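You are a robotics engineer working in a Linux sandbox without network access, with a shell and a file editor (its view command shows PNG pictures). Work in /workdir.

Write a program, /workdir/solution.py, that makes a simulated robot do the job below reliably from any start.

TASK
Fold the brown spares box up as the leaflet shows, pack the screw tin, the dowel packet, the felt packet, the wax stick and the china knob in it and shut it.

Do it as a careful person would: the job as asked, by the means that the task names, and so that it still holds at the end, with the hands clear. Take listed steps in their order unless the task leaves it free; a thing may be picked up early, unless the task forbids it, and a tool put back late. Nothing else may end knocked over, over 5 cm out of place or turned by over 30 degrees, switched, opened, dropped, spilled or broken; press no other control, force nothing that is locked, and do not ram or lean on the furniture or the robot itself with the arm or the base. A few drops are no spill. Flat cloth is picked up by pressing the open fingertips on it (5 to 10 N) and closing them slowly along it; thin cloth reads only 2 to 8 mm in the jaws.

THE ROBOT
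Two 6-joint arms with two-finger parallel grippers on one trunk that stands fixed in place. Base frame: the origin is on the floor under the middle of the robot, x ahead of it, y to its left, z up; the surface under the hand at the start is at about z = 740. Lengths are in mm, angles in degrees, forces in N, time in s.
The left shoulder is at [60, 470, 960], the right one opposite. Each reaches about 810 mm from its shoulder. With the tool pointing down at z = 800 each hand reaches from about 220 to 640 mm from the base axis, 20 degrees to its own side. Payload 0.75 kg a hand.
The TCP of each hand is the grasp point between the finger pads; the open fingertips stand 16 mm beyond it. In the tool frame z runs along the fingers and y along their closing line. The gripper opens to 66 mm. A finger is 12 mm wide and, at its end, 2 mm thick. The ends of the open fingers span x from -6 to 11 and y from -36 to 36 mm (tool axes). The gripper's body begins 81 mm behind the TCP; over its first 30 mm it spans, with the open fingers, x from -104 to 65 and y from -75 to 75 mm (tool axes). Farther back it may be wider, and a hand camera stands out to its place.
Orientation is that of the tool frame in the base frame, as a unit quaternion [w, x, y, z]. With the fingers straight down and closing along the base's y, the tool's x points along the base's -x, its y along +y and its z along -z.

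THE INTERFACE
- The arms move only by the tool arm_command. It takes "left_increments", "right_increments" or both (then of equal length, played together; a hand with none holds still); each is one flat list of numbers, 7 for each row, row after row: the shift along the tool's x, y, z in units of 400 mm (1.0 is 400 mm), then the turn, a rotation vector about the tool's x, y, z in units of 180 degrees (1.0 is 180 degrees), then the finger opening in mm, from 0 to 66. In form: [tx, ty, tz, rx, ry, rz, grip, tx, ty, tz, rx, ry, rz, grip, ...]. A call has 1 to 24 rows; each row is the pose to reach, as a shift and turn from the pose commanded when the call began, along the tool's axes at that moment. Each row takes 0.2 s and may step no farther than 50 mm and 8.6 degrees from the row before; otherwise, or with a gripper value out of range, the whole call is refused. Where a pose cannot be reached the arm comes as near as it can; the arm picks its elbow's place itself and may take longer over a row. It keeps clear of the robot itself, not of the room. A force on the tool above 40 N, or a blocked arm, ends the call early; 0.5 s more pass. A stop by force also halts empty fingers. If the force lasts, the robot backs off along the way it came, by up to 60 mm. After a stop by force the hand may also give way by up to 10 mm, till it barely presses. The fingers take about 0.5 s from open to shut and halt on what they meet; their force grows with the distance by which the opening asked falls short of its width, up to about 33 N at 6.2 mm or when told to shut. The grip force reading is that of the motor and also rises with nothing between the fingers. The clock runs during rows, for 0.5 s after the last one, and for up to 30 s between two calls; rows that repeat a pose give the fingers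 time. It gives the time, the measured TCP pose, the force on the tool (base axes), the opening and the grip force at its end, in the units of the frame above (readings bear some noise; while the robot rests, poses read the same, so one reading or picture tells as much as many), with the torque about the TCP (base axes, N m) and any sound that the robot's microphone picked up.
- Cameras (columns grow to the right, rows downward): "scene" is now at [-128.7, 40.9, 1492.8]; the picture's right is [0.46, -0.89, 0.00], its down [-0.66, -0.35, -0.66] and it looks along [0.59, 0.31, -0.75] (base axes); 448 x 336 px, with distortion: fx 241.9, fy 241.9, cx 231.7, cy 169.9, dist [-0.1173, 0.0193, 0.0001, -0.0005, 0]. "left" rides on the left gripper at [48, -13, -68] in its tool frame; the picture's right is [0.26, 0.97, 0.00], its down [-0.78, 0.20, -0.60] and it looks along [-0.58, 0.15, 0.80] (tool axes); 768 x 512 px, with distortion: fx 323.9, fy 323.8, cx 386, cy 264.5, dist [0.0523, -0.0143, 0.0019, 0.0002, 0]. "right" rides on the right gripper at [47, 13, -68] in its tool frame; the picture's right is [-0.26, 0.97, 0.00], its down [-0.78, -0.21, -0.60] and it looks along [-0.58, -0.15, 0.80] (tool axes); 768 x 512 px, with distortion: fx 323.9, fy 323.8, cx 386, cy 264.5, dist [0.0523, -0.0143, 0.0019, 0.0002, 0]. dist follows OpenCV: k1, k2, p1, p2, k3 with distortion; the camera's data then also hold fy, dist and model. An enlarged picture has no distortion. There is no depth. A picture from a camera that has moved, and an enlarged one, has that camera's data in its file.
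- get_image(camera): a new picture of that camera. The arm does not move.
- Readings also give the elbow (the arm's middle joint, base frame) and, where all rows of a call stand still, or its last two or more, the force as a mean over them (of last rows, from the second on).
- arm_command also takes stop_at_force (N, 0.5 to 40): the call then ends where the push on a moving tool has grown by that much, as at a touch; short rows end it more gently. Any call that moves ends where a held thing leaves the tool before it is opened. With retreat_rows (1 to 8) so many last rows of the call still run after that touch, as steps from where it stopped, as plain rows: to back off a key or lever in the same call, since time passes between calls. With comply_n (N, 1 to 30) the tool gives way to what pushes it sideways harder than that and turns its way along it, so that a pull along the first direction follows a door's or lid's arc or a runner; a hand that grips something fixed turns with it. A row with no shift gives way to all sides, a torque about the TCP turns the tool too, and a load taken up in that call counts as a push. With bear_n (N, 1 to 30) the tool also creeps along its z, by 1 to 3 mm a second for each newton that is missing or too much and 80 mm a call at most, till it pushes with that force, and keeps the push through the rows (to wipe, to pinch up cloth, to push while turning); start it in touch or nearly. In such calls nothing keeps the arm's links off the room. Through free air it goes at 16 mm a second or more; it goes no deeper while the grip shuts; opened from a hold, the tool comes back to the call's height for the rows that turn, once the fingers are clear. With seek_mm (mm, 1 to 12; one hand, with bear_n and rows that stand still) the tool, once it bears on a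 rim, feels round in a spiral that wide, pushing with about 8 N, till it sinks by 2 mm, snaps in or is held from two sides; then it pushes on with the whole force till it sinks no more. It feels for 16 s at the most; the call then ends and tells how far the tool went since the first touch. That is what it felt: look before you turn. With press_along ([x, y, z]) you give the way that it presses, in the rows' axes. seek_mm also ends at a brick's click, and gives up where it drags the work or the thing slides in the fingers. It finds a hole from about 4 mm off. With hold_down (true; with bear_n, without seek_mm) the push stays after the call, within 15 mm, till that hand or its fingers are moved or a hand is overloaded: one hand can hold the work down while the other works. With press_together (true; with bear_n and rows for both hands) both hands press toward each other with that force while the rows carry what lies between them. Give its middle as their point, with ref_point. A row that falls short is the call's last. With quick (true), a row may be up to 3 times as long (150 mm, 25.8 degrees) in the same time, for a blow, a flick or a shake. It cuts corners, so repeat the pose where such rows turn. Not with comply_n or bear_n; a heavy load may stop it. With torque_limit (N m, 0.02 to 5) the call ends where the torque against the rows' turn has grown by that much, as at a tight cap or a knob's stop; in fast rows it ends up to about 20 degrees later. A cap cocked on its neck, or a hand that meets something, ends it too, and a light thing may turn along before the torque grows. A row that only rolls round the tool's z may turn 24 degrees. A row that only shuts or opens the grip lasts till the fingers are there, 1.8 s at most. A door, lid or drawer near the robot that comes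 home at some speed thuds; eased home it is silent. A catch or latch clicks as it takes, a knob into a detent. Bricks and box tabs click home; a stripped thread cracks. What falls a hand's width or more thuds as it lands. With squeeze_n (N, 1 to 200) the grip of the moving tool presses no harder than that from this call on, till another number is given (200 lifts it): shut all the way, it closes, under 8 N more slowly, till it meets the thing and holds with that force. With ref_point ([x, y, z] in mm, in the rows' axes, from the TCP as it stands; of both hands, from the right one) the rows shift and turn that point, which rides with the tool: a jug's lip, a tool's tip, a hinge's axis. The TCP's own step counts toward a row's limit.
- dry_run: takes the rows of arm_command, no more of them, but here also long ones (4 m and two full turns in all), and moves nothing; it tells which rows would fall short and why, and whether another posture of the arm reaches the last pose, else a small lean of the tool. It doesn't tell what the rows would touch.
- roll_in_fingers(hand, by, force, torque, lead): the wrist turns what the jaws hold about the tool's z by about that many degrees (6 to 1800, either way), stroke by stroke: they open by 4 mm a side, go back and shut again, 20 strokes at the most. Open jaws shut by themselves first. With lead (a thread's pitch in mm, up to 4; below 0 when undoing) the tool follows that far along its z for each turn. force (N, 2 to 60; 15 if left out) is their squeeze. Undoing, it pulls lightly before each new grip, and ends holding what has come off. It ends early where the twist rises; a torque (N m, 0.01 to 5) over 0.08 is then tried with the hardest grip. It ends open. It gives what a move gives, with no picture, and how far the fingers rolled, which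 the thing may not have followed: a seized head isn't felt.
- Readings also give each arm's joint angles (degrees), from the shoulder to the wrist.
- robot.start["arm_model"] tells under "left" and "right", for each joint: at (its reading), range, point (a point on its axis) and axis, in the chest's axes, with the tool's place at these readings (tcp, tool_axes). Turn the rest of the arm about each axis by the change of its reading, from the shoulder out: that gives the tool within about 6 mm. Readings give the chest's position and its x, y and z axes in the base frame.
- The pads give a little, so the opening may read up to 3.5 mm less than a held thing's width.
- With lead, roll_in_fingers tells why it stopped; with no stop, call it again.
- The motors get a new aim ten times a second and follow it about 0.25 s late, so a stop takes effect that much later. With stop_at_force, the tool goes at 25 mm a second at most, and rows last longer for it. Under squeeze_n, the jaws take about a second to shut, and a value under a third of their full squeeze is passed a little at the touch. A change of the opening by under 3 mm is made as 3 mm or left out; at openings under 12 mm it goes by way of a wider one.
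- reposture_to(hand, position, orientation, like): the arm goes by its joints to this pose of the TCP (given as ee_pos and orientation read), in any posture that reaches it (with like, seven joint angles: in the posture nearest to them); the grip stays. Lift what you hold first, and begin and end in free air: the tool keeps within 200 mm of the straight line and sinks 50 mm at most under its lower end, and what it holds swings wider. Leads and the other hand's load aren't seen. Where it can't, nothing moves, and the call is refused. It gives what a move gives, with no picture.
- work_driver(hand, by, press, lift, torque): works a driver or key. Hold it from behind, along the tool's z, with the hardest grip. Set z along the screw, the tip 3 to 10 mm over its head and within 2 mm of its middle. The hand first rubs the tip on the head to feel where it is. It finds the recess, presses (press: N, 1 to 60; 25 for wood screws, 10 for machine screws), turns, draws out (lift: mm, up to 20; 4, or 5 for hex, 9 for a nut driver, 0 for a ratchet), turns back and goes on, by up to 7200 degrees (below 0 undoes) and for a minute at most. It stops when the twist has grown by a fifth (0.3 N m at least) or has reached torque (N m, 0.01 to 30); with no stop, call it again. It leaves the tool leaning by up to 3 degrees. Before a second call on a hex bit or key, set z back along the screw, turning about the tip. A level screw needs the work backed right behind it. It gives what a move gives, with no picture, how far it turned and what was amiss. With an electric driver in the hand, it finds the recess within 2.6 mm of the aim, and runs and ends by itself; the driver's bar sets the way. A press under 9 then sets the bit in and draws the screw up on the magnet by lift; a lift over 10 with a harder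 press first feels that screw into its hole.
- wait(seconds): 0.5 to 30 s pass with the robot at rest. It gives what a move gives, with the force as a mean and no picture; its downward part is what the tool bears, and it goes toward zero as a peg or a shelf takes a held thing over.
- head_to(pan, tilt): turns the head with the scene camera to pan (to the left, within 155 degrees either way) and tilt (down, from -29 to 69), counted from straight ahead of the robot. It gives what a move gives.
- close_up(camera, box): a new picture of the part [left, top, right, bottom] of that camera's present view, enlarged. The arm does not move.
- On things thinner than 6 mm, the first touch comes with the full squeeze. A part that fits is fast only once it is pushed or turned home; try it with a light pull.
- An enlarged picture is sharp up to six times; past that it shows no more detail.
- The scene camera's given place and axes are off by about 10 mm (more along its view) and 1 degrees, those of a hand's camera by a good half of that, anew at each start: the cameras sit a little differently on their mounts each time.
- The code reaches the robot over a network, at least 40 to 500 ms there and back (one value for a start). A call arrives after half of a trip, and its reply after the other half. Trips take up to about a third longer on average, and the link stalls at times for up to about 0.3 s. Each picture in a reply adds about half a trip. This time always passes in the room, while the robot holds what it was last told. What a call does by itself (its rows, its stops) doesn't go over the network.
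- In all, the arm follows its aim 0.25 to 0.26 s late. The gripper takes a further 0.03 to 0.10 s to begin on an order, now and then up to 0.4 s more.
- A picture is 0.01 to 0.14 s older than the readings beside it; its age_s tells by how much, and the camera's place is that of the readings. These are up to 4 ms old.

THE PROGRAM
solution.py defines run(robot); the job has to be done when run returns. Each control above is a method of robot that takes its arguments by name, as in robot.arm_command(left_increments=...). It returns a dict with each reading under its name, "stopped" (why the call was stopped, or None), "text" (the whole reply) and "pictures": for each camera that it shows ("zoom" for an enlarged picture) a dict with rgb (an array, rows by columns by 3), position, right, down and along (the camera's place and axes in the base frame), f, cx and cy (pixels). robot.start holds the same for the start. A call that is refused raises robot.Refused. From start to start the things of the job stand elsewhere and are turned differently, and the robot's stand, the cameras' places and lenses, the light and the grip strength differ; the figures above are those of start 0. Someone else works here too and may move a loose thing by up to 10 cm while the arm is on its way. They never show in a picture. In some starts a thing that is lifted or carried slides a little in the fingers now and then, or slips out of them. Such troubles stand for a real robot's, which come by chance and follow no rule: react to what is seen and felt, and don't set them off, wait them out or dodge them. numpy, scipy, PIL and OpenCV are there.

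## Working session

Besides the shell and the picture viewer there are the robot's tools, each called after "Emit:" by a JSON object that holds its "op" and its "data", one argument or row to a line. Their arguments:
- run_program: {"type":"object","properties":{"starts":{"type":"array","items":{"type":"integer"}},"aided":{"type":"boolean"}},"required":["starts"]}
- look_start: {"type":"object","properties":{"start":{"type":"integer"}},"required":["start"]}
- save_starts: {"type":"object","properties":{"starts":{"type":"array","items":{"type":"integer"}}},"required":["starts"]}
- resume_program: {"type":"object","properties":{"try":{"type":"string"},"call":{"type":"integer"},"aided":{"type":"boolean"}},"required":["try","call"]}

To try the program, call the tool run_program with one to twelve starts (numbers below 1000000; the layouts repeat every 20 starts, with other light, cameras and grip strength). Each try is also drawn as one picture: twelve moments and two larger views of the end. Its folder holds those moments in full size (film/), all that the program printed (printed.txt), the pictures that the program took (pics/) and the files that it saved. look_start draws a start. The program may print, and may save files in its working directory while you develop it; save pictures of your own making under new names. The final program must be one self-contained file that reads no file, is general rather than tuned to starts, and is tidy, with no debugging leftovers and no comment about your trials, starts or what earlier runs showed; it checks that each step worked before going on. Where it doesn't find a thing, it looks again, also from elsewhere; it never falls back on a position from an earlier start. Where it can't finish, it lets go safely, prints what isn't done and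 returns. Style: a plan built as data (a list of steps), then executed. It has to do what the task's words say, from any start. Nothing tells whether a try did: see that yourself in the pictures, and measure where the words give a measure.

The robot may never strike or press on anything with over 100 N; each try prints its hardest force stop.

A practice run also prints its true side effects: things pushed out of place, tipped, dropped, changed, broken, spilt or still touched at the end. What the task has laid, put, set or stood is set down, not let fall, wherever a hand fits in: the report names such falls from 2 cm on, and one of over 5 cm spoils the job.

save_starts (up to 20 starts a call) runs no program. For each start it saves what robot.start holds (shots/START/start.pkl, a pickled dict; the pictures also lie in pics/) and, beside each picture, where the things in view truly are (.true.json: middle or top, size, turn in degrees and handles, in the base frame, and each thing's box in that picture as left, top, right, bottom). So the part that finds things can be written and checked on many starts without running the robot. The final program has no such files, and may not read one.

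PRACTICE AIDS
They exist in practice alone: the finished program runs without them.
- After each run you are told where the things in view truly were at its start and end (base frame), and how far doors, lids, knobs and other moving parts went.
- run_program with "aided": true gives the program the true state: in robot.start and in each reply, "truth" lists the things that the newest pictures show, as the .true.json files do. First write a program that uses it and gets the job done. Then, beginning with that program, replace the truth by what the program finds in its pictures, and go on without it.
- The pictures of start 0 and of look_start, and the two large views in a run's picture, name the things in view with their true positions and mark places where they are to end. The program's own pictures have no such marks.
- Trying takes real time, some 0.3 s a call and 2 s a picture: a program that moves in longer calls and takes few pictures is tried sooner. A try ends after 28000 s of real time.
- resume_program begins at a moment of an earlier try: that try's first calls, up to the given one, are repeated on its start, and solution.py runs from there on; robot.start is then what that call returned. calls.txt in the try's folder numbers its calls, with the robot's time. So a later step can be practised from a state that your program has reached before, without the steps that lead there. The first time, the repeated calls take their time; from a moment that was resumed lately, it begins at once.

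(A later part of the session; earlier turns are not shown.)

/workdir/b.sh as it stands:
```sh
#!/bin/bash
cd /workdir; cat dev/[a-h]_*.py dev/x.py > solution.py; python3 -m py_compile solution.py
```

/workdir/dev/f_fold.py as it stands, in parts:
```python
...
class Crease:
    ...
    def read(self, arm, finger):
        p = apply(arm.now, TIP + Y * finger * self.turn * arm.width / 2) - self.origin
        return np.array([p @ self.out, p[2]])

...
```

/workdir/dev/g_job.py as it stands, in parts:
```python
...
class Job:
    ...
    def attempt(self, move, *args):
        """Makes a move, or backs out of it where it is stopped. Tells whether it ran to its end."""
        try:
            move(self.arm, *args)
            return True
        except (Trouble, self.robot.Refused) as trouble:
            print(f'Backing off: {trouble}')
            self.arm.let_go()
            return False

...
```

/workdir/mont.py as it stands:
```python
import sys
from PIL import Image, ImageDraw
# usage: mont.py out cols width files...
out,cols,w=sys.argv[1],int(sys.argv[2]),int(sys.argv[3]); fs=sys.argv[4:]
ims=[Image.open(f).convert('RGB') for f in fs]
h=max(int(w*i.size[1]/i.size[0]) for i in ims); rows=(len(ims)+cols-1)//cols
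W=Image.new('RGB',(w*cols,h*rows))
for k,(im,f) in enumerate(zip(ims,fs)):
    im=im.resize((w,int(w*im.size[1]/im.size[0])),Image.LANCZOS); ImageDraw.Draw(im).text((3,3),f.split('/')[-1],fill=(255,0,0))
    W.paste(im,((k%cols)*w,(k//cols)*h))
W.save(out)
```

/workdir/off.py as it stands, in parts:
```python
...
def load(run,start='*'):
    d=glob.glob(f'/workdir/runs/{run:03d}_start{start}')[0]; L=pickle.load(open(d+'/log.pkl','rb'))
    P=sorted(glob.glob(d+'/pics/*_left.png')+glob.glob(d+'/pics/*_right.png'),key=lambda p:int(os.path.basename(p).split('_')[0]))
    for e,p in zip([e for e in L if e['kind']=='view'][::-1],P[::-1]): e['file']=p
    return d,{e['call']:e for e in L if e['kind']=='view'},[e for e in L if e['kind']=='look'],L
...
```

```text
truly, at the start (base frame, mm): brown spares box middle [479.0, 398.0, 741.0], turned -7.0 degrees; screw tin middle [487.0, -39.0, 753.0], turned 176.0 degrees; brown spares box inside top [479.0, 400.0, 743.0], turned -7.0 degrees; dowel packet middle [469.0, 54.0, 753.0], turned -178.0 degrees; felt packet middle [403.0, -32.0, 752.0], turned 168.0 degrees; wax stick middle [353.0, 62.0, 752.0], turned 171.0 degrees; china knob middle [325.0, -28.0, 756.0], turned 176.0 degrees; flat grey tray middle [408.0, 12.0, 745.0], turned 176.0 degrees; brown spares box left side middle [355.0, 413.0, 741.0], turned to 0.0 degrees (shut 90.0, open 0.0); brown spares box left front ear middle [342.0, 306.0, 741.0], turned to -0.0 degrees (shut 90.0, open 0.0); brown spares box front wall middle [465.0, 289.0, 741.0], turned to -0.0 degrees (shut 90.0, open 0.0); brown spares box wall top middle [461.0, 259.0, 741.0], turned to -0.0 degrees (shut 90.0, open 0.0); brown spares box left back ear middle [369.0, 520.0, 741.0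], turned to 0.0 degrees (shut 90.0, open 0.0); brown spares box inner wall middle [458.0, 229.0, 741.0], turned to -0.0 degrees (shut 90.0, open 0.0); brown spares box back wall middle [492.0, 506.0, 741.0], turned to -0.0 degrees (shut 90.0, open 0.0); brown spares box right side middle [602.0, 383.0, 741.0], turned to 0.0 degrees (shut 90.0, open 0.0)
truly, at the end (base frame, mm): brown spares box back wall middle [443.0, 504.0, 769.0], turned to 87.7 degrees (shut 90.0, open 0.0); brown spares box lid middle [445.0, 429.0, 796.0], turned to 92.7 degrees (shut 90.0, open 0.0); brown spares box left lid wing middle [353.0, 423.0, 775.0], turned to 89.1 degrees (shut 90.0, open 0.0); brown spares box left side middle [349.0, 419.0, 769.0], turned to 89.3 degrees (shut 90.0, open 0.0); brown spares box wall top middle [448.0, 343.0, 796.0], turned to 90.7 degrees (shut 90.0, open 0.0); brown spares box lid flap middle [448.0, 351.0, 772.0], turned to 87.1 degrees (shut 90.0, open 0.0); brown spares box right lid wing middle [538.0, 428.0, 775.0], turned to 90.1 degrees (shut 90.0, open 0.0); brown spares box front wall middle [448.0, 340.0, 769.0], turned to 89.5 degrees (shut 90.0, open 0.0); brown spares box right side middle [542.0, 425.0, 769.0], turned to 89.3 degrees (shut 90.0, open 0.0)
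truly, parts that move: brown spares box left side turns from 90 (shut) to 0 (open) degrees: 0 at the start, 0 to 152.7 on the way, 89.3 at the end; brown spares box left front ear turns from 90 (shut) to 0 (open) degrees: -0 at the start, -50.8 to 153.6 on the way, 89.6 at the end; brown spares box front wall turns from 90 (shut) to 0 (open) degrees: -0 at the start, -1.1 to 112.9 on the way, 89.5 at the end; brown spares box wall top turns from 90 (shut) to 0 (open) degrees: -0 at the start, -0 to 144.5 on the way, 90.7 at the end; brown spares box left back ear turns from 90 (shut) to 0 (open) degrees: 0 at the start, -50.7 to 143.7 on the way, 89.5 at the end; brown spares box inner wall turns from 90 (shut) to 0 (open) degrees: -0 at the start, -2.1 to 107.5 on the way, 88.5 at the end; brown spares box back wall turns from 90 (shut) to 0 (open) degrees: -0 at the start, -3.8 to 87.7 on the way, 87.7 at the end; brown spares box right side turns from 90 (shut) to 0 (open) degrees: 0 at the start, 0 to 151 on the way, 89.3 at the end
Backing off: stopped in row 21 (left hand): the force on the tool passed its limit at 40 N (the readings are from after the stop); the commanded pose is now the measured one
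The box is folded, packed and shut.

start 205: the program ran to its end; ended at 2177 s after 1436 calls; force stops 0; side effects: none; picture: runs/105_start205/film.png
truly, at the start (base frame, mm): brown spares box middle [466.0, 350.0, 741.0], turned 19.0 degrees; screw tin middle [387.0, -89.0, 753.0], turned 71.0 degrees; brown spares box inside top [466.0, 352.0, 743.0], turned 19.0 degrees; dowel packet middle [482.0, -96.0, 753.0], turned 77.0 degrees; felt packet middle [417.0, -10.0, 752.0], turned 63.0 degrees; wax stick middle [521.0, 14.0, 752.0], turned 66.0 degrees; china knob middle [441.0, 65.0, 756.0], turned 71.0 degrees; brown spares box back wall middle [431.0, 453.0, 741.0], turned to -0.0 degrees (shut 90.0, open 0.0); brown spares box left side middle [349.0, 310.0, 741.0], turned to 0.0 degrees (shut 90.0, open 0.0); brown spares box front wall middle [501.0, 246.0, 741.0], turned to -0.0 degrees (shut 90.0, open 0.0); brown spares box right side middle [584.0, 390.0, 741.0], turned to 0.0 degrees (shut 90.0, open 0.0); brown spares box left back ear middle [314.0, 412.0, 741.0], turned to 0.0 degrees (shut 90.0, open 0.0); brown spares box wall top middle [511.0, 217.0, 741.0], turned to -0.0 degrees (shut 90.0, open 0.0); brown spares box left front ear middle [383.0, 208.0, 741.0], turned to -0.0 degrees (shut 90.0, open 0.0); brown spares box right back ear middle [549.0, 492.0, 741.0], turned to 0.0 degrees (shut 90.0, open 0.0); brown spares box inner wall middle [521.0, 188.0, 741.0], turned to -0.0 degrees (shut 90.0, open 0.0)
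truly, at the end (base frame, mm): brown spares box back wall middle [450.0, 449.0, 769.0], turned to 87.8 degrees (shut 90.0, open 0.0); brown spares box left lid wing middle [359.0, 369.0, 774.0], turned to 88.1 degrees (shut 90.0, open 0.0); brown spares box lid middle [452.0, 374.0, 795.0], turned to 93.1 degrees (shut 90.0, open 0.0); brown spares box left side middle [355.0, 365.0, 769.0], turned to 89.4 degrees (shut 90.0, open 0.0); brown spares box wall top middle [454.0, 288.0, 796.0], turned to 91.6 degrees (shut 90.0, open 0.0); brown spares box right lid wing middle [545.0, 373.0, 774.0], turned to 88.3 degrees (shut 90.0, open 0.0); brown spares box lid flap middle [453.0, 297.0, 771.0], turned to 86.7 degrees (shut 90.0, open 0.0); brown spares box right side middle [549.0, 369.0, 769.0], turned to 89.4 degrees (shut 90.0, open 0.0); brown spares box inner wall middle [453.0, 292.0, 769.0], turned to 87.7 degrees (shut 90.0, open 0.0); brown spares box front wall middle [454.0, 285.0, 769.0], turned to 89.5 degrees (shut 90.0, open 0.0)
truly, parts that move: brown spares box back wall turns from 90 (shut) to 0 (open) degrees: -0 at the start, -1.1 to 87.8 on the way, 87.8 at the end; brown spares box left side turns from 90 (shut) to 0 (open) degrees: 0 at the start, 0 to 151.3 on the way, 89.4 at the end; brown spares box front wall turns from 90 (shut) to 0 (open) degrees: -0 at the start, -0.1 to 110 on the way, 89.5 at the end; brown spares box right side turns from 90 (shut) to 0 (open) degrees: 0 at the start, 0 to 149.3 on the way, 89.4 at the end; brown spares box left back ear turns from 90 (shut) to 0 (open) degrees: 0 at the start, -46.3 to 144.7 on the way, 89.5 at the end; brown spares box wall top turns from 90 (shut) to 0 (open) degrees: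 -0 at the start, -0 to 140.1 on the way, 91.6 at the end; brown spares box left front ear turns from 90 (shut) to 0 (open) degrees: -0 at the start, -46.3 to 150.4 on the way, 89.6 at the end; brown spares box right back ear turns from 90 (shut) to 0 (open) degrees: 0 at the start, -30.5 to 142.7 on the way, 89.5 at the end
The box is folded, packed and shut.

start 206: the program ran to its end; ended at 2334 s after 1497 calls; force stops 0; side effects: none; picture: runs/105_start206/film.png
truly, at the start (base frame, mm): brown spares box middle [484.0, 311.0, 741.0], turned 5.0 degrees; screw tin middle [525.0, -54.0, 753.0], turned 179.0 degrees; brown spares box inside top [484.0, 313.0, 743.0], turned 5.0 degrees; dowel packet middle [502.0, 39.0, 753.0], turned -175.0 degrees; felt packet middle [440.0, -50.0, 752.0], turned 171.0 degrees; wax stick middle [386.0, 41.0, 752.0], turned 174.0 degrees; china knob middle [362.0, -51.0, 756.0], turned 179.0 degrees; flat grey tray middle [443.0, -6.0, 745.0], turned 179.0 degrees; brown spares box left side middle [360.0, 300.0, 741.0], turned to 0.0 degrees (shut 90.0, open 0.0); brown spares box left front ear middle [370.0, 193.0, 741.0], turned to -0.0 degrees (shut 90.0, open 0.0); brown spares box front wall middle [494.0, 202.0, 741.0], turned to -0.0 degrees (shut 90.0, open 0.0); brown spares box left back ear middle [351.0, 407.0, 741.0], turned to 0.0 degrees (shut 90.0, open 0.0); brown spares box wall top middle [497.0, 171.0, 741.0], turned to -0.0 degrees (shut 90.0, open 0.0); brown spares box inner wall middle [500.0, 141.0, 741.0], turned to -0.0 degrees (shut 90.0, open 0.0); brown spares box back wall middle [474.0, 420.0, 741.0], turned to -0.0 degrees (shut 90.0, open 0.0); brown spares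 box right side middle [608.0, 322.0, 741.0], turned to 0.0 degrees (shut 90.0, open 0.0)
truly, at the end (base frame, mm): brown spares box back wall middle [448.0, 412.0, 769.0], turned to 87.7 degrees (shut 90.0, open 0.0); brown spares box lid middle [449.0, 337.0, 797.0], turned to 92.1 degrees (shut 90.0, open 0.0); brown spares box left lid wing middle [357.0, 332.0, 776.0], turned to 88.9 degrees (shut 90.0, open 0.0); brown spares box left side middle [352.0, 329.0, 769.0], turned to 89.5 degrees (shut 90.0, open 0.0); brown spares box right lid wing middle [541.0, 334.0, 776.0], turned to 89.4 degrees (shut 90.0, open 0.0); brown spares box wall top middle [450.0, 251.0, 796.0], turned to 92.3 degrees (shut 90.0, open 0.0); brown spares box right side middle [546.0, 331.0, 769.0], turned to 89.4 degrees (shut 90.0, open 0.0); brown spares box lid flap middle [450.0, 260.0, 774.0], turned to 87.6 degrees (shut 90.0, open 0.0)
truly, parts that move: brown spares box left side turns from 90 (shut) to 0 (open) degrees: 0 at the start, 0 to 149.6 on the way, 89.5 at the end; brown spares box left front ear turns from 90 (shut) to 0 (open) degrees: -0 at the start, -40.1 to 152.1 on the way, 89.6 at the end; brown spares box front wall turns from 90 (shut) to 0 (open) degrees: -0 at the start, -0.1 to 113.2 on the way, 89.5 at the end; brown spares box left back ear turns from 90 (shut) to 0 (open) degrees: 0 at the start, -40.1 to 147.1 on the way, 89.5 at the end; brown spares box wall top turns from 90 (shut) to 0 (open) degrees: -0 at the start, -0 to 151.8 on the way, 92.3 at the end; brown spares box inner wall turns from 90 (shut) to 0 (open) degrees: -0 at the start, -2 to 108.8 on the way, 87 at the end; brown spares box back wall turns from 90 (shut) to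 0 (open) degrees: -0 at the start, -0.3 to 87.7 on the way, 87.7 at the end; brown spares box right side turns from 90 (shut) to 0 (open) degrees: 0 at the start, 0 to 148.2 on the way, 89.4 at the end
The box is folded, packed and shut.

start 208: the program ran to its end; ended at 2315 s after 1437 calls; force stops 1, the hardest at 40 N; side effects: none; picture: runs/105_start208/film.png
truly, at the start (base frame, mm): brown spares box middle [398.0, 423.0, 741.0], turned -24.0 degrees; screw tin middle [463.0, 124.0, 753.0], turned -100.0 degrees; brown spares box inside top [399.0, 424.0, 743.0], turned -24.0 degrees; dowel packet middle [368.0, 116.0, 753.0], turned -94.0 degrees; felt packet middle [446.0, 41.0, 752.0], turned -108.0 degrees; wax stick middle [348.0, 2.0, 752.0], turned -105.0 degrees; china knob middle [434.0, -36.0, 756.0], turned -100.0 degrees; flat grey tray middle [403.0, 51.0, 745.0], turned -100.0 degrees; brown spares box back wall middle [443.0, 522.0, 741.0], turned to -0.0 degrees (shut 90.0, open 0.0); brown spares box left side middle [285.0, 473.0, 741.0], turned to 0.0 degrees (shut 90.0, open 0.0); brown spares box left back ear middle [329.0, 572.0, 741.0], turned to 0.0 degrees (shut 90.0, open 0.0); brown spares box front wall middle [353.0, 323.0, 741.0], turned to -0.0 degrees (shut 90.0, open 0.0); brown spares box right side middle [511.0, 372.0, 741.0], turned to 0.0 degrees (shut 90.0, open 0.0); brown spares box left front ear middle [241.0, 375.0, 741.0], turned to -0.0 degrees (shut 90.0, open 0.0); brown spares box wall top middle [341.0, 295.0, 741.0], turned to -0.0 degrees (shut 90.0, open 0.0); brown spares box right back ear middle [555.0, 470.0, 741.0], turned to 0.0 degrees (shut 90.0, open 0.0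)
truly, at the end (base frame, mm): brown spares box lid middle [403.0, 448.0, 797.0], turned to 92.1 degrees (shut 90.0, open 0.0); brown spares box back wall middle [401.0, 524.0, 769.0], turned to 87.7 degrees (shut 90.0, open 0.0); brown spares box left lid wing middle [311.0, 442.0, 776.0], turned to 89.6 degrees (shut 90.0, open 0.0); brown spares box left side middle [306.0, 438.0, 769.0], turned to 89.3 degrees (shut 90.0, open 0.0); brown spares box wall top middle [405.0, 363.0, 797.0], turned to 90.2 degrees (shut 90.0, open 0.0); brown spares box right lid wing middle [495.0, 447.0, 776.0], turned to 90.4 degrees (shut 90.0, open 0.0); brown spares box lid flap middle [405.0, 371.0, 774.0], turned to 87.6 degrees (shut 90.0, open 0.0); brown spares box right side middle [500.0, 444.0, 769.0], turned to 89.3 degrees (shut 90.0, open 0.0); brown spares box front wall middle [405.0, 359.0, 769.0], turned to 89.5 degrees (shut 90.0, open 0.0)
truly, parts that move: brown spares box back wall turns from 90 (shut) to 0 (open) degrees: -0 at the start, -0.1 to 87.7 on the way, 87.7 at the end; brown spares box left side turns from 90 (shut) to 0 (open) degrees: 0 at the start, 0 to 146.8 on the way, 89.3 at the end; brown spares box left back ear turns from 90 (shut) to 0 (open) degrees: 0 at the start, -27.9 to 143.9 on the way, 89.5 at the end; brown spares box front wall turns from 90 (shut) to 0 (open) degrees: -0 at the start, -0.1 to 106.9 on the way, 89.5 at the end; brown spares box right side turns from 90 (shut) to 0 (open) degrees: 0 at the start, 0 to 149.9 on the way, 89.3 at the end; brown spares box left front ear turns from 90 (shut) to 0 (open) degrees: -0 at the start, -27.9 to 148.9 on the way, 89.6 at the end; brown spares box wall top turns from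 90 (shut) to 0 (open) degrees: -0 at the start, -0 to 150 on the way, 90.2 at the end; brown spares box right back ear turns from 90 (shut) to 0 (open) degrees: 0 at the start, -33.9 to 144.8 on the way, 89.5 at the end
Backing off: stopped in row 3 (left hand): the force on the tool passed its limit at 40 N (the readings are from after the stop); the commanded pose is now the measured one
The box is folded, packed and shut.

start 211: the program ran to its end; ended at 2483 s after 1589 calls; force stops 0; side effects: none; picture: runs/105_start211/film.png
truly, at the start (base frame, mm): brown spares box middle [449.0, 404.0, 741.0], turned 11.0 degrees; screw tin middle [489.0, -63.0, 753.0], turned 160.0 degrees; brown spares box inside top [448.0, 405.0, 743.0], turned 11.0 degrees; dowel packet middle [497.0, 32.0, 753.0], turned 166.0 degrees; felt packet middle [410.0, -33.0, 752.0], turned 152.0 degrees; wax stick middle [388.0, 71.0, 752.0], turned 155.0 degrees; china knob middle [336.0, -8.0, 756.0], turned 160.0 degrees; brown spares box left side middle [327.0, 381.0, 741.0], turned to 0.0 degrees (shut 90.0, open 0.0); brown spares box left front ear middle [347.0, 275.0, 741.0], turned to -0.0 degrees (shut 90.0, open 0.0); brown spares box front wall middle [469.0, 296.0, 741.0], turned to -0.0 degrees (shut 90.0, open 0.0); brown spares box wall top middle [475.0, 266.0, 741.0], turned to -0.0 degrees (shut 90.0, open 0.0); flat grey tray middle [427.0, 8.0, 745.0], turned 160.0 degrees; brown spares box inner wall middle [480.0, 236.0, 741.0], turned to -0.0 degrees (shut 90.0, open 0.0); brown spares box left back ear middle [307.0, 486.0, 741.0], turned to 0.0 degrees (shut 90.0, open 0.0); brown spares box back wall middle [429.0, 511.0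, 741.0], turned to -0.0 degrees (shut 90.0, open 0.0); brown spares box right side middle [571.0, 427.0, 741.0], turned to 0.0 degrees (shut 90.0, open 0.0)
truly, at the end (base frame, mm): brown spares box left lid wing middle [356.0, 429.0, 773.0], turned to 88.1 degrees (shut 90.0, open 0.0); brown spares box lid middle [449.0, 433.0, 794.0], turned to 93.9 degrees (shut 90.0, open 0.0); brown spares box back wall middle [448.0, 508.0, 769.0], turned to 87.8 degrees (shut 90.0, open 0.0); brown spares box left side middle [352.0, 425.0, 769.0], turned to 89.6 degrees (shut 90.0, open 0.0); brown spares box wall top middle [449.0, 347.0, 796.0], turned to 93.3 degrees (shut 90.0, open 0.0); brown spares box lid flap middle [449.0, 355.0, 769.0], turned to 85.9 degrees (shut 90.0, open 0.0); brown spares box inner wall middle [449.0, 351.0, 769.0], turned to 86.0 degrees (shut 90.0, open 0.0); brown spares box right lid wing middle [541.0, 431.0, 773.0], turned to 88.1 degrees (shut 90.0, open 0.0); brown spares box front wall middle [449.0, 344.0, 769.0], turned to 89.5 degrees (shut 90.0, open 0.0); brown spares box right side middle [545.0, 426.0, 769.0], turned to 89.6 degrees (shut 90.0, open 0.0)
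truly, parts that move: brown spares box left side turns from 90 (shut) to 0 (open) degrees: 0 at the start, 0 to 149.7 on the way, 89.6 at the end; brown spares box left front ear turns from 90 (shut) to 0 (open) degrees: -0 at the start, -39.1 to 147.6 on the way, 89.6 at the end; brown spares box front wall turns from 90 (shut) to 0 (open) degrees: -0 at the start, -0.1 to 108.5 on the way, 89.5 at the end; brown spares box wall top turns from 90 (shut) to 0 (open) degrees: -0 at the start, -0 to 152.1 on the way, 93.3 at the end; brown spares box inner wall turns from 90 (shut) to 0 (open) degrees: -0 at the start, -1.9 to 107.6 on the way, 86 at the end; brown spares box left back ear turns from 90 (shut) to 0 (open) degrees: 0 at the start, -39 to 145.2 on the way, 89.5 at the end; brown spares box back wall turns from 90 (shut) to 0 (open) degrees: -0 at the start, -0.3 to 87.8 on the way, 87.8 at the end; brown spares box right side turns from 90 (shut) to 0 (open) degrees: 0 at the start, 0 to 149.1 on the way, 89.6 at the end
Backing off: stopped in row 11 (left hand): the held thing left the tool; the commanded pose is now the measured one
The box is folded, packed and shut.

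start 213: the program ran to its end; ended at 1610 s after 1031 calls; force stops 3, the hardest at 46 N; side effects: none; picture: runs/105_start213/film.png
truly, at the start (base frame, mm): brown spares box middle [463.0, 362.0, 741.0], turned 0.0 degrees; screw tin middle [513.0, -65.0, 753.0], turned 176.0 degrees; brown spares box inside top [463.0, 364.0, 743.0], turned 0.0 degrees; dowel packet middle [495.0, 29.0, 753.0], turned -178.0 degrees; felt packet middle [429.0, -57.0, 752.0], turned 168.0 degrees; wax stick middle [379.0, 37.0, 752.0], turned 171.0 degrees; china knob middle [351.0, -53.0, 756.0], turned 176.0 degrees; brown spares box front wall middle [464.0, 253.0, 741.0], turned to -0.0 degrees (shut 90.0, open 0.0); brown spares box left front ear middle [340.0, 253.0, 741.0], turned to -0.0 degrees (shut 90.0, open 0.0); brown spares box wall top middle [464.0, 222.0, 741.0], turned to -0.0 degrees (shut 90.0, open 0.0); brown spares box left side middle [339.0, 361.0, 741.0], turned to 0.0 degrees (shut 90.0, open 0.0); brown spares box inner wall middle [465.0, 191.0, 741.0], turned to -0.0 degrees (shut 90.0, open 0.0); flat grey tray middle [434.0, -13.0, 745.0], turned 176.0 degrees; brown spares box right front ear middle [588.0, 255.0, 741.0], turned to -0.0 degrees (shut 90.0, open 0.0); brown spares box left back ear middle [339.0, 469.0, 741.0], turned to 0.0 degrees (shut 90.0, open 0.0); brown spares box back wall middle [463.0, 471.0, 741.0], turned to -0.0 degrees (shut 90.0, open 0.0)
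truly, at the end (base frame, mm): brown spares box middle [456.0, 497.0, 742.0], turned 2.0 degrees; screw tin middle [513.0, -65.0, 753.0], turned 176.0 degrees; brown spares box inside top [456.0, 498.0, 743.0], turned 2.0 degrees; dowel packet middle [495.0, 29.0, 753.0], turned -178.0 degrees; felt packet middle [429.0, -57.0, 752.0], turned 168.0 degrees; wax stick middle [379.0, 37.0, 752.0], turned 171.0 degrees; china knob middle [351.0, -53.0, 756.0], turned 176.0 degrees; brown spares box left back ear middle [384.0, 578.0, 771.0], turned to 79.4 degrees (shut 90.0, open 0.0); brown spares box left side middle [358.0, 493.0, 769.0], turned to 86.5 degrees (shut 90.0, open 0.0); brown spares box inner wall middle [460.0, 398.0, 805.0], turned to 37.3 degrees (shut 90.0, open 0.0); brown spares box left front ear middle [390.0, 413.0, 771.0], turned to 83.5 degrees (shut 90.0, open 0.0); brown spares box back wall middle [452.0, 606.0, 742.0], turned to 0.3 degrees (shut 90.0, open 0.0); brown spares box right back ear middle [522.0, 582.0, 770.0], turned to 80.1 degrees (shut 90.0, open 0.0); brown spares box left lid wing middle [335.0, 709.0, 742.0], turned to 0.1 degrees (shut 90.0, open 0.0); brown spares box wall top middle [461.0, 377.0, 784.0], turned to 56.0 degrees (shut 90.0, open 0.0); brown spares box front wall middle [460.0, 396.0, 761.0], turned to 45.2 degrees (shut 90.0, open 0.0)
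truly, parts that move: brown spares box front wall turns from 90 (shut) to 0 (open) degrees: -0 at the start, -0.1 to 106.1 on the way, 45.2 at the end; brown spares box left front ear turns from 90 (shut) to 0 (open) degrees: -0 at the start, -36 to 148.7 on the way, 83.5 at the end; brown spares box wall top turns from 90 (shut) to 0 (open) degrees: -0 at the start, -0 to 154.6 on the way, 56 at the end; brown spares box left side turns from 90 (shut) to 0 (open) degrees: 0 at the start, 0 to 148.9 on the way, 86.5 at the end; brown spares box inner wall turns from 90 (shut) to 0 (open) degrees: -0 at the start, -2.9 to 89.2 on the way, 37.3 at the end; brown spares box right front ear turns from 90 (shut) to 0 (open) degrees: -0 at the start, -34.5 to 149.2 on the way, 84.7 at the end; brown spares box left back ear turns from 90 (shut) to 0 (open) degrees: 0 at the start, -36 to 142.1 on the way, 79.4 at the end; brown spares box back wall turns from 90 (shut) to 0 (open) degrees: -0 at the start, -0.3 to 0.3 on the way, 0.3 at the end
Backing off: stopped in row 3 (left hand): the force on the tool passed its limit at 40 N (the readings are from after the stop); the commanded pose is now the measured one
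Backing off: stopped in row 4 (left hand): the force on the tool passed its limit at 46 N (the readings are from after the stop); the commanded pose is now the measured one
Backing off: stopped in row 4 (left hand): the force on the tool passed its limit at 42 N (the readings are from after the stop); the commanded pose is now the measured one
Not done: roll the front wall over the ears, crease the flap, crease the left wing, crease the right wing, crease the back wall, find the parts, pack the screw tin, pack the dowel packet, pack the felt packet, pack the wax stick, pack the china knob, put the tray back, shut the lid, take the hand away
```

```bash
cd /workdir; cp solution.py old/final_b.py; d=runs/105_start213; ls $d/pics | grep png | sed 's/_left.png//' | sort -n | tail -42 | tr '\n' ' '; echo; sed -n '860,1031p' $d/calls.txt | awk '$4!="wait"{printf "%s:%s ", $1, substr($4,1,1)}'; echo; cat $d/printed.txt | cut -c1-100
```

```text
822 834 837 840 856 859 862 865 880 883 886 890 904 907 910 913 928 931 935 938 950 953 956 959 971 974 977 981 1020 1023 1026 1029 1032 1035 1038 1077 1080 1083 1086 1090 1093 1096 
861:a 862:a 863:a 864:r 866:g 867:r 869:g 870:r 872:g 873:r 875:g 876:r 877:a 878:a 879:a 880:a 881:a 882:a 883:a 884:a 885:r 887:g 888:r 890:g 891:r 893:g 894:r 896:g 897:r 898:a 899:a 900:a 901:a 902:a 903:a 904:a 905:a 906:r 908:g 909:r 911:g 912:r 914:g 915:r 917:g 918:r 919:a 920:a 921:a 922:a 923:a 924:a 925:a 926:a 927:a 928:a 929:a 930:a 931:a 932:a 933:a 934:a 935:a 936:a 937:a 938:a 939:a 940:a 941:a 942:a 943:a 944:a 945:a 946:a 947:a 948:a 949:a 950:a 951:a 952:a 953:r 955:g 956:r 958:g 959:r 961:g 962:r 964:g 965:r 967:g 968:r 970:g 971:r 973:g 974:r 975:a 976:a 977:a 978:a 979:a 980:a 981:a 982:a 983:a 984:a 985:a 986:a 987:a 988:a 989:a 990:a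 991:a 992:a 993:a 994:a 995:a 996:a 997:a 998:a 999:a 1000:a 1001:a 1002:a 1003:a 1004:a 1005:a 1006:a 1007:a 1008:a 1009:r 1011:g 1012:r 1014:g 1015:r 1017:g 1018:r 1020:g 1021:r 1023:g 1024:r 1026:g 1027:r 1029:g 1030:a 1031:r 
Backing off: stopped in row 3 (left hand): the force on the tool passed its limit at 40 N (the readi
Backing off: stopped in row 4 (left hand): the force on the tool passed its limit at 46 N (the readi
Backing off: stopped in row 4 (left hand): the force on the tool passed its limit at 42 N (the readi
Not done: roll the front wall over the ears, crease the flap, crease the left wing, crease the right
```

```bash
cd /workdir; d=runs/105_start213/pics; python3 mont.py v/m.png 4 400 $(for n in 856 865 880 890 904 913 928 938 950 959 971 981 1020 1029 1077 1086; do echo $d/${n}_left.png; done)
```

```text
(no output)
```

View /workdir/v/m.png

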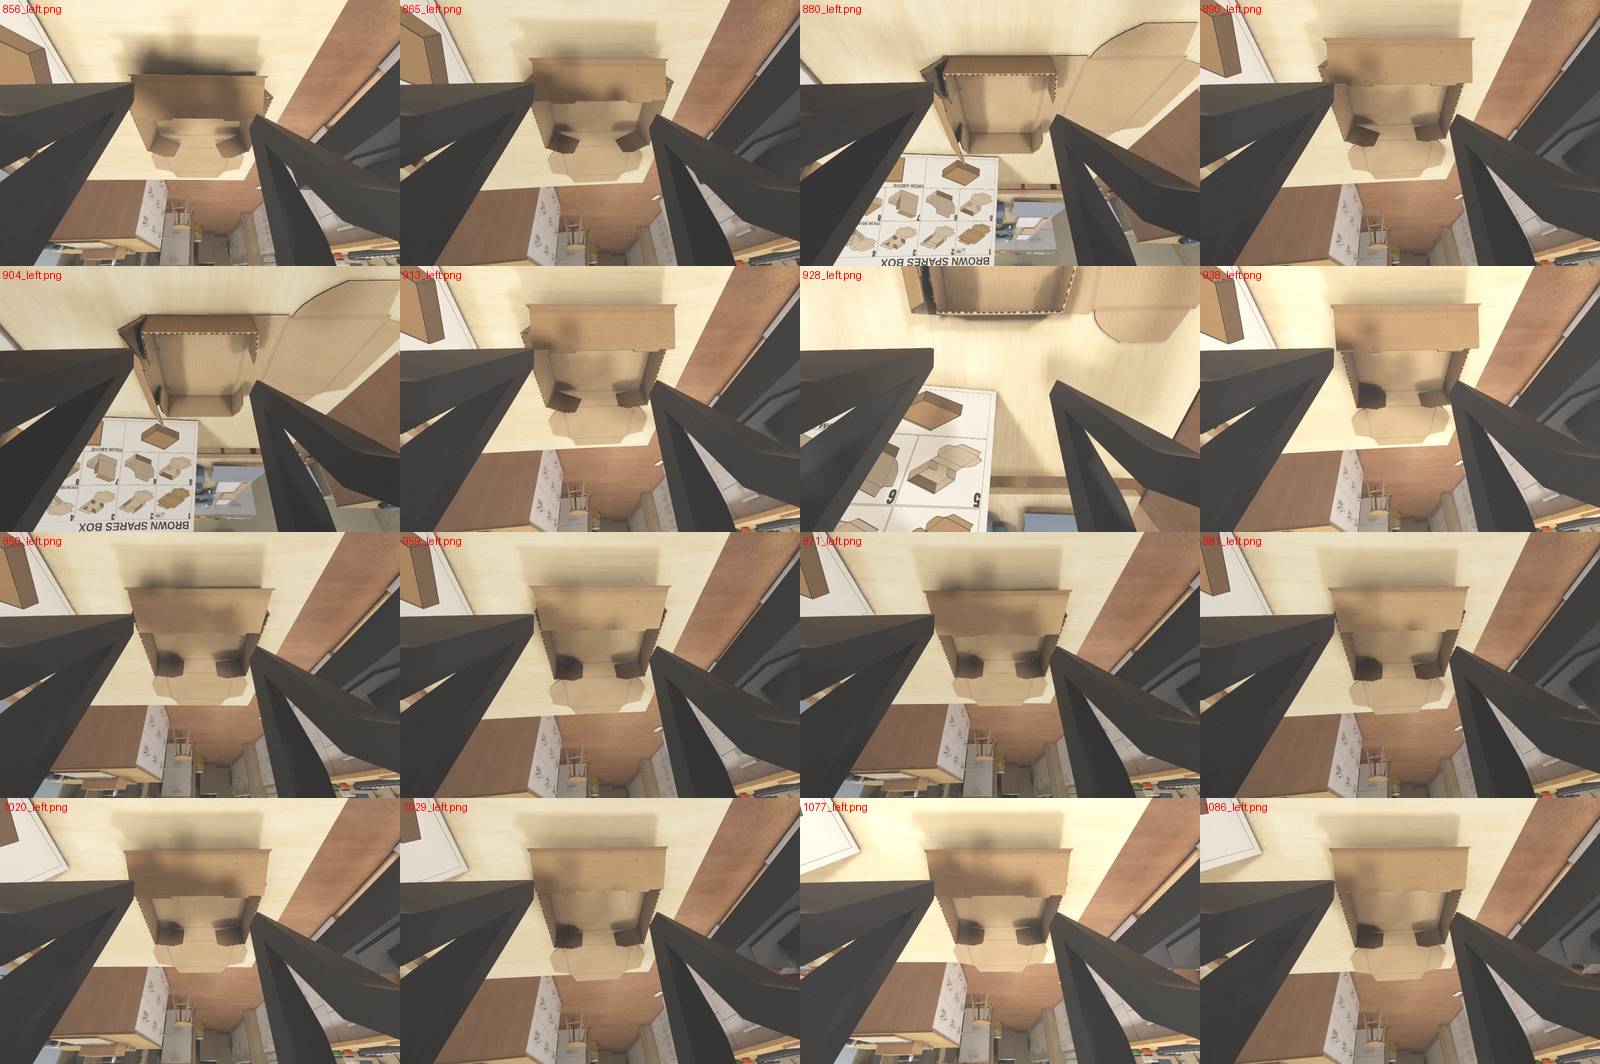

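```bash
cd /workdir; python3 - <<'E'
s=open('dev/g_job.py').read()
s=s.replace("print(f'Backing off: {trouble}')","print(f'Backing off from {move.__name__}: {trouble}')")
open('dev/g_job.py','w').write(s)
E
cat > dev/x.py <<'E'
RESUME=None; STOP=12; VERBOSE=['.roof','.down']
_note=note
def note(arm,tag):
    if tag[:2] not in ('sq',): _note(arm,tag)
    elif arm.robot: print(tag,end=' ')
E
./b.sh; for s in 204 208 210 211 203; do echo $s; awk '$4!="wait"{printf "%s", substr($4,1,1)}' runs/105_start$s/calls.txt | sed 's/\(rg\)\+/|/g' | python3 -c "
import sys,re
print(re.sub(r'a+',lambda m:str(len(m.group())),sys.stdin.read()))"; done
```

```text
204
r|1g1g1|1|1|r19|1|r13|r13|r7|r14|r13|r20|r11|r13|r15|1|r7|r15|1|r17|1|r7|r13|1|r17|1|r17|r17|r19|1|r20|1|r7|r19|1|r12|1|r12|1|r15|1|r7|r14|1|r19|1|r12|r12|r7|r15|r14|r10|r10|1|r32|r5r7|r19|1|r19|1|r19|1|r7|r12|1|r13|1|r19|1|r19|1|r19|1|r7|r19|1|r19|1|r13|r13|r20|r20|r20|r16|1|r14|1|r7|r9|r5|r7|r1g10|r1g9|r1g9|r1g9|r1g9|r7|1r12|r
208
rr1g1g1g1|1|1|r20|1|r20|r14|r14|r7|r18|r16|r7|r19|r12|r13|r15|r7|r17|r17|r17|r17|r19|r12|r12|r14|r14|r20|r7|r11|r12|r12|r10|r9|r10|r21|r5r7|r19|1|r12|1|r14|1|r7|r19|r14|r13|r21|1|r15|r14|r7|r9|r5|r1g10|r1g10|r1g10|r1g10|r7|r1g9|r7|1r12|r
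210
rr1g1g1g1|1|1|r19|r20|r20|r21|r14|1|r15|1|r7|r16|r7|r19|r13|r13|r16|r7|r14|r17|r7|r14|r17|r17|r17|r19|r13|r12|r7|r12|r14|r13|r19|r12|r7|r14|r14|r10|r10|r15|r5r7|r19|r19|r13|1|r7|r19|r19|r14|r13|r19|r20|r14|r14|r7|r9|r5|r7|r1g10|r1g10|r1g7|r1g9|r1g9|r7|1r12|r
211
rr1g1g1g1|1|1|r20|1|r20|1|r13|r14|r7|r15|r7|r19|r12|r13|r16|r7|r13|r17|r17|r17|r17|1|r19|r13|r12|r7|r13|r14|r14|r19|r7|r13|r12|r14|r10|r9|r10|r15|r5r7|r19|1|r19|1|r12|1|r13|1|r7|r19|r19|r14|r13|r20|r20|r15|r14|r7|r9|r5|r7|r1g6|r1g10|r1g9|r1g9|r1g9|r1g9|r7|1r12|r
203
rr1g1g1g1|1|r19|1|r12|r13|r7|r14|r20|r13|r14|1|r16|1|r7|r17|1|r17|1|r17|r17|r19|1|r12|1|r12|1|r12|1|r13|1|r7|r14|1|r19|1|r12|r15|r10|r9|r10|1|r17|r5r7|r19|1|r14|1|r7|r19|1|r19|1|r14|r20|r15|r14|1|r7|r9|r5|r1g10|r1g5|r1g10|r1g10|r1g10|r7|r1g9|r7|1r12|r
```

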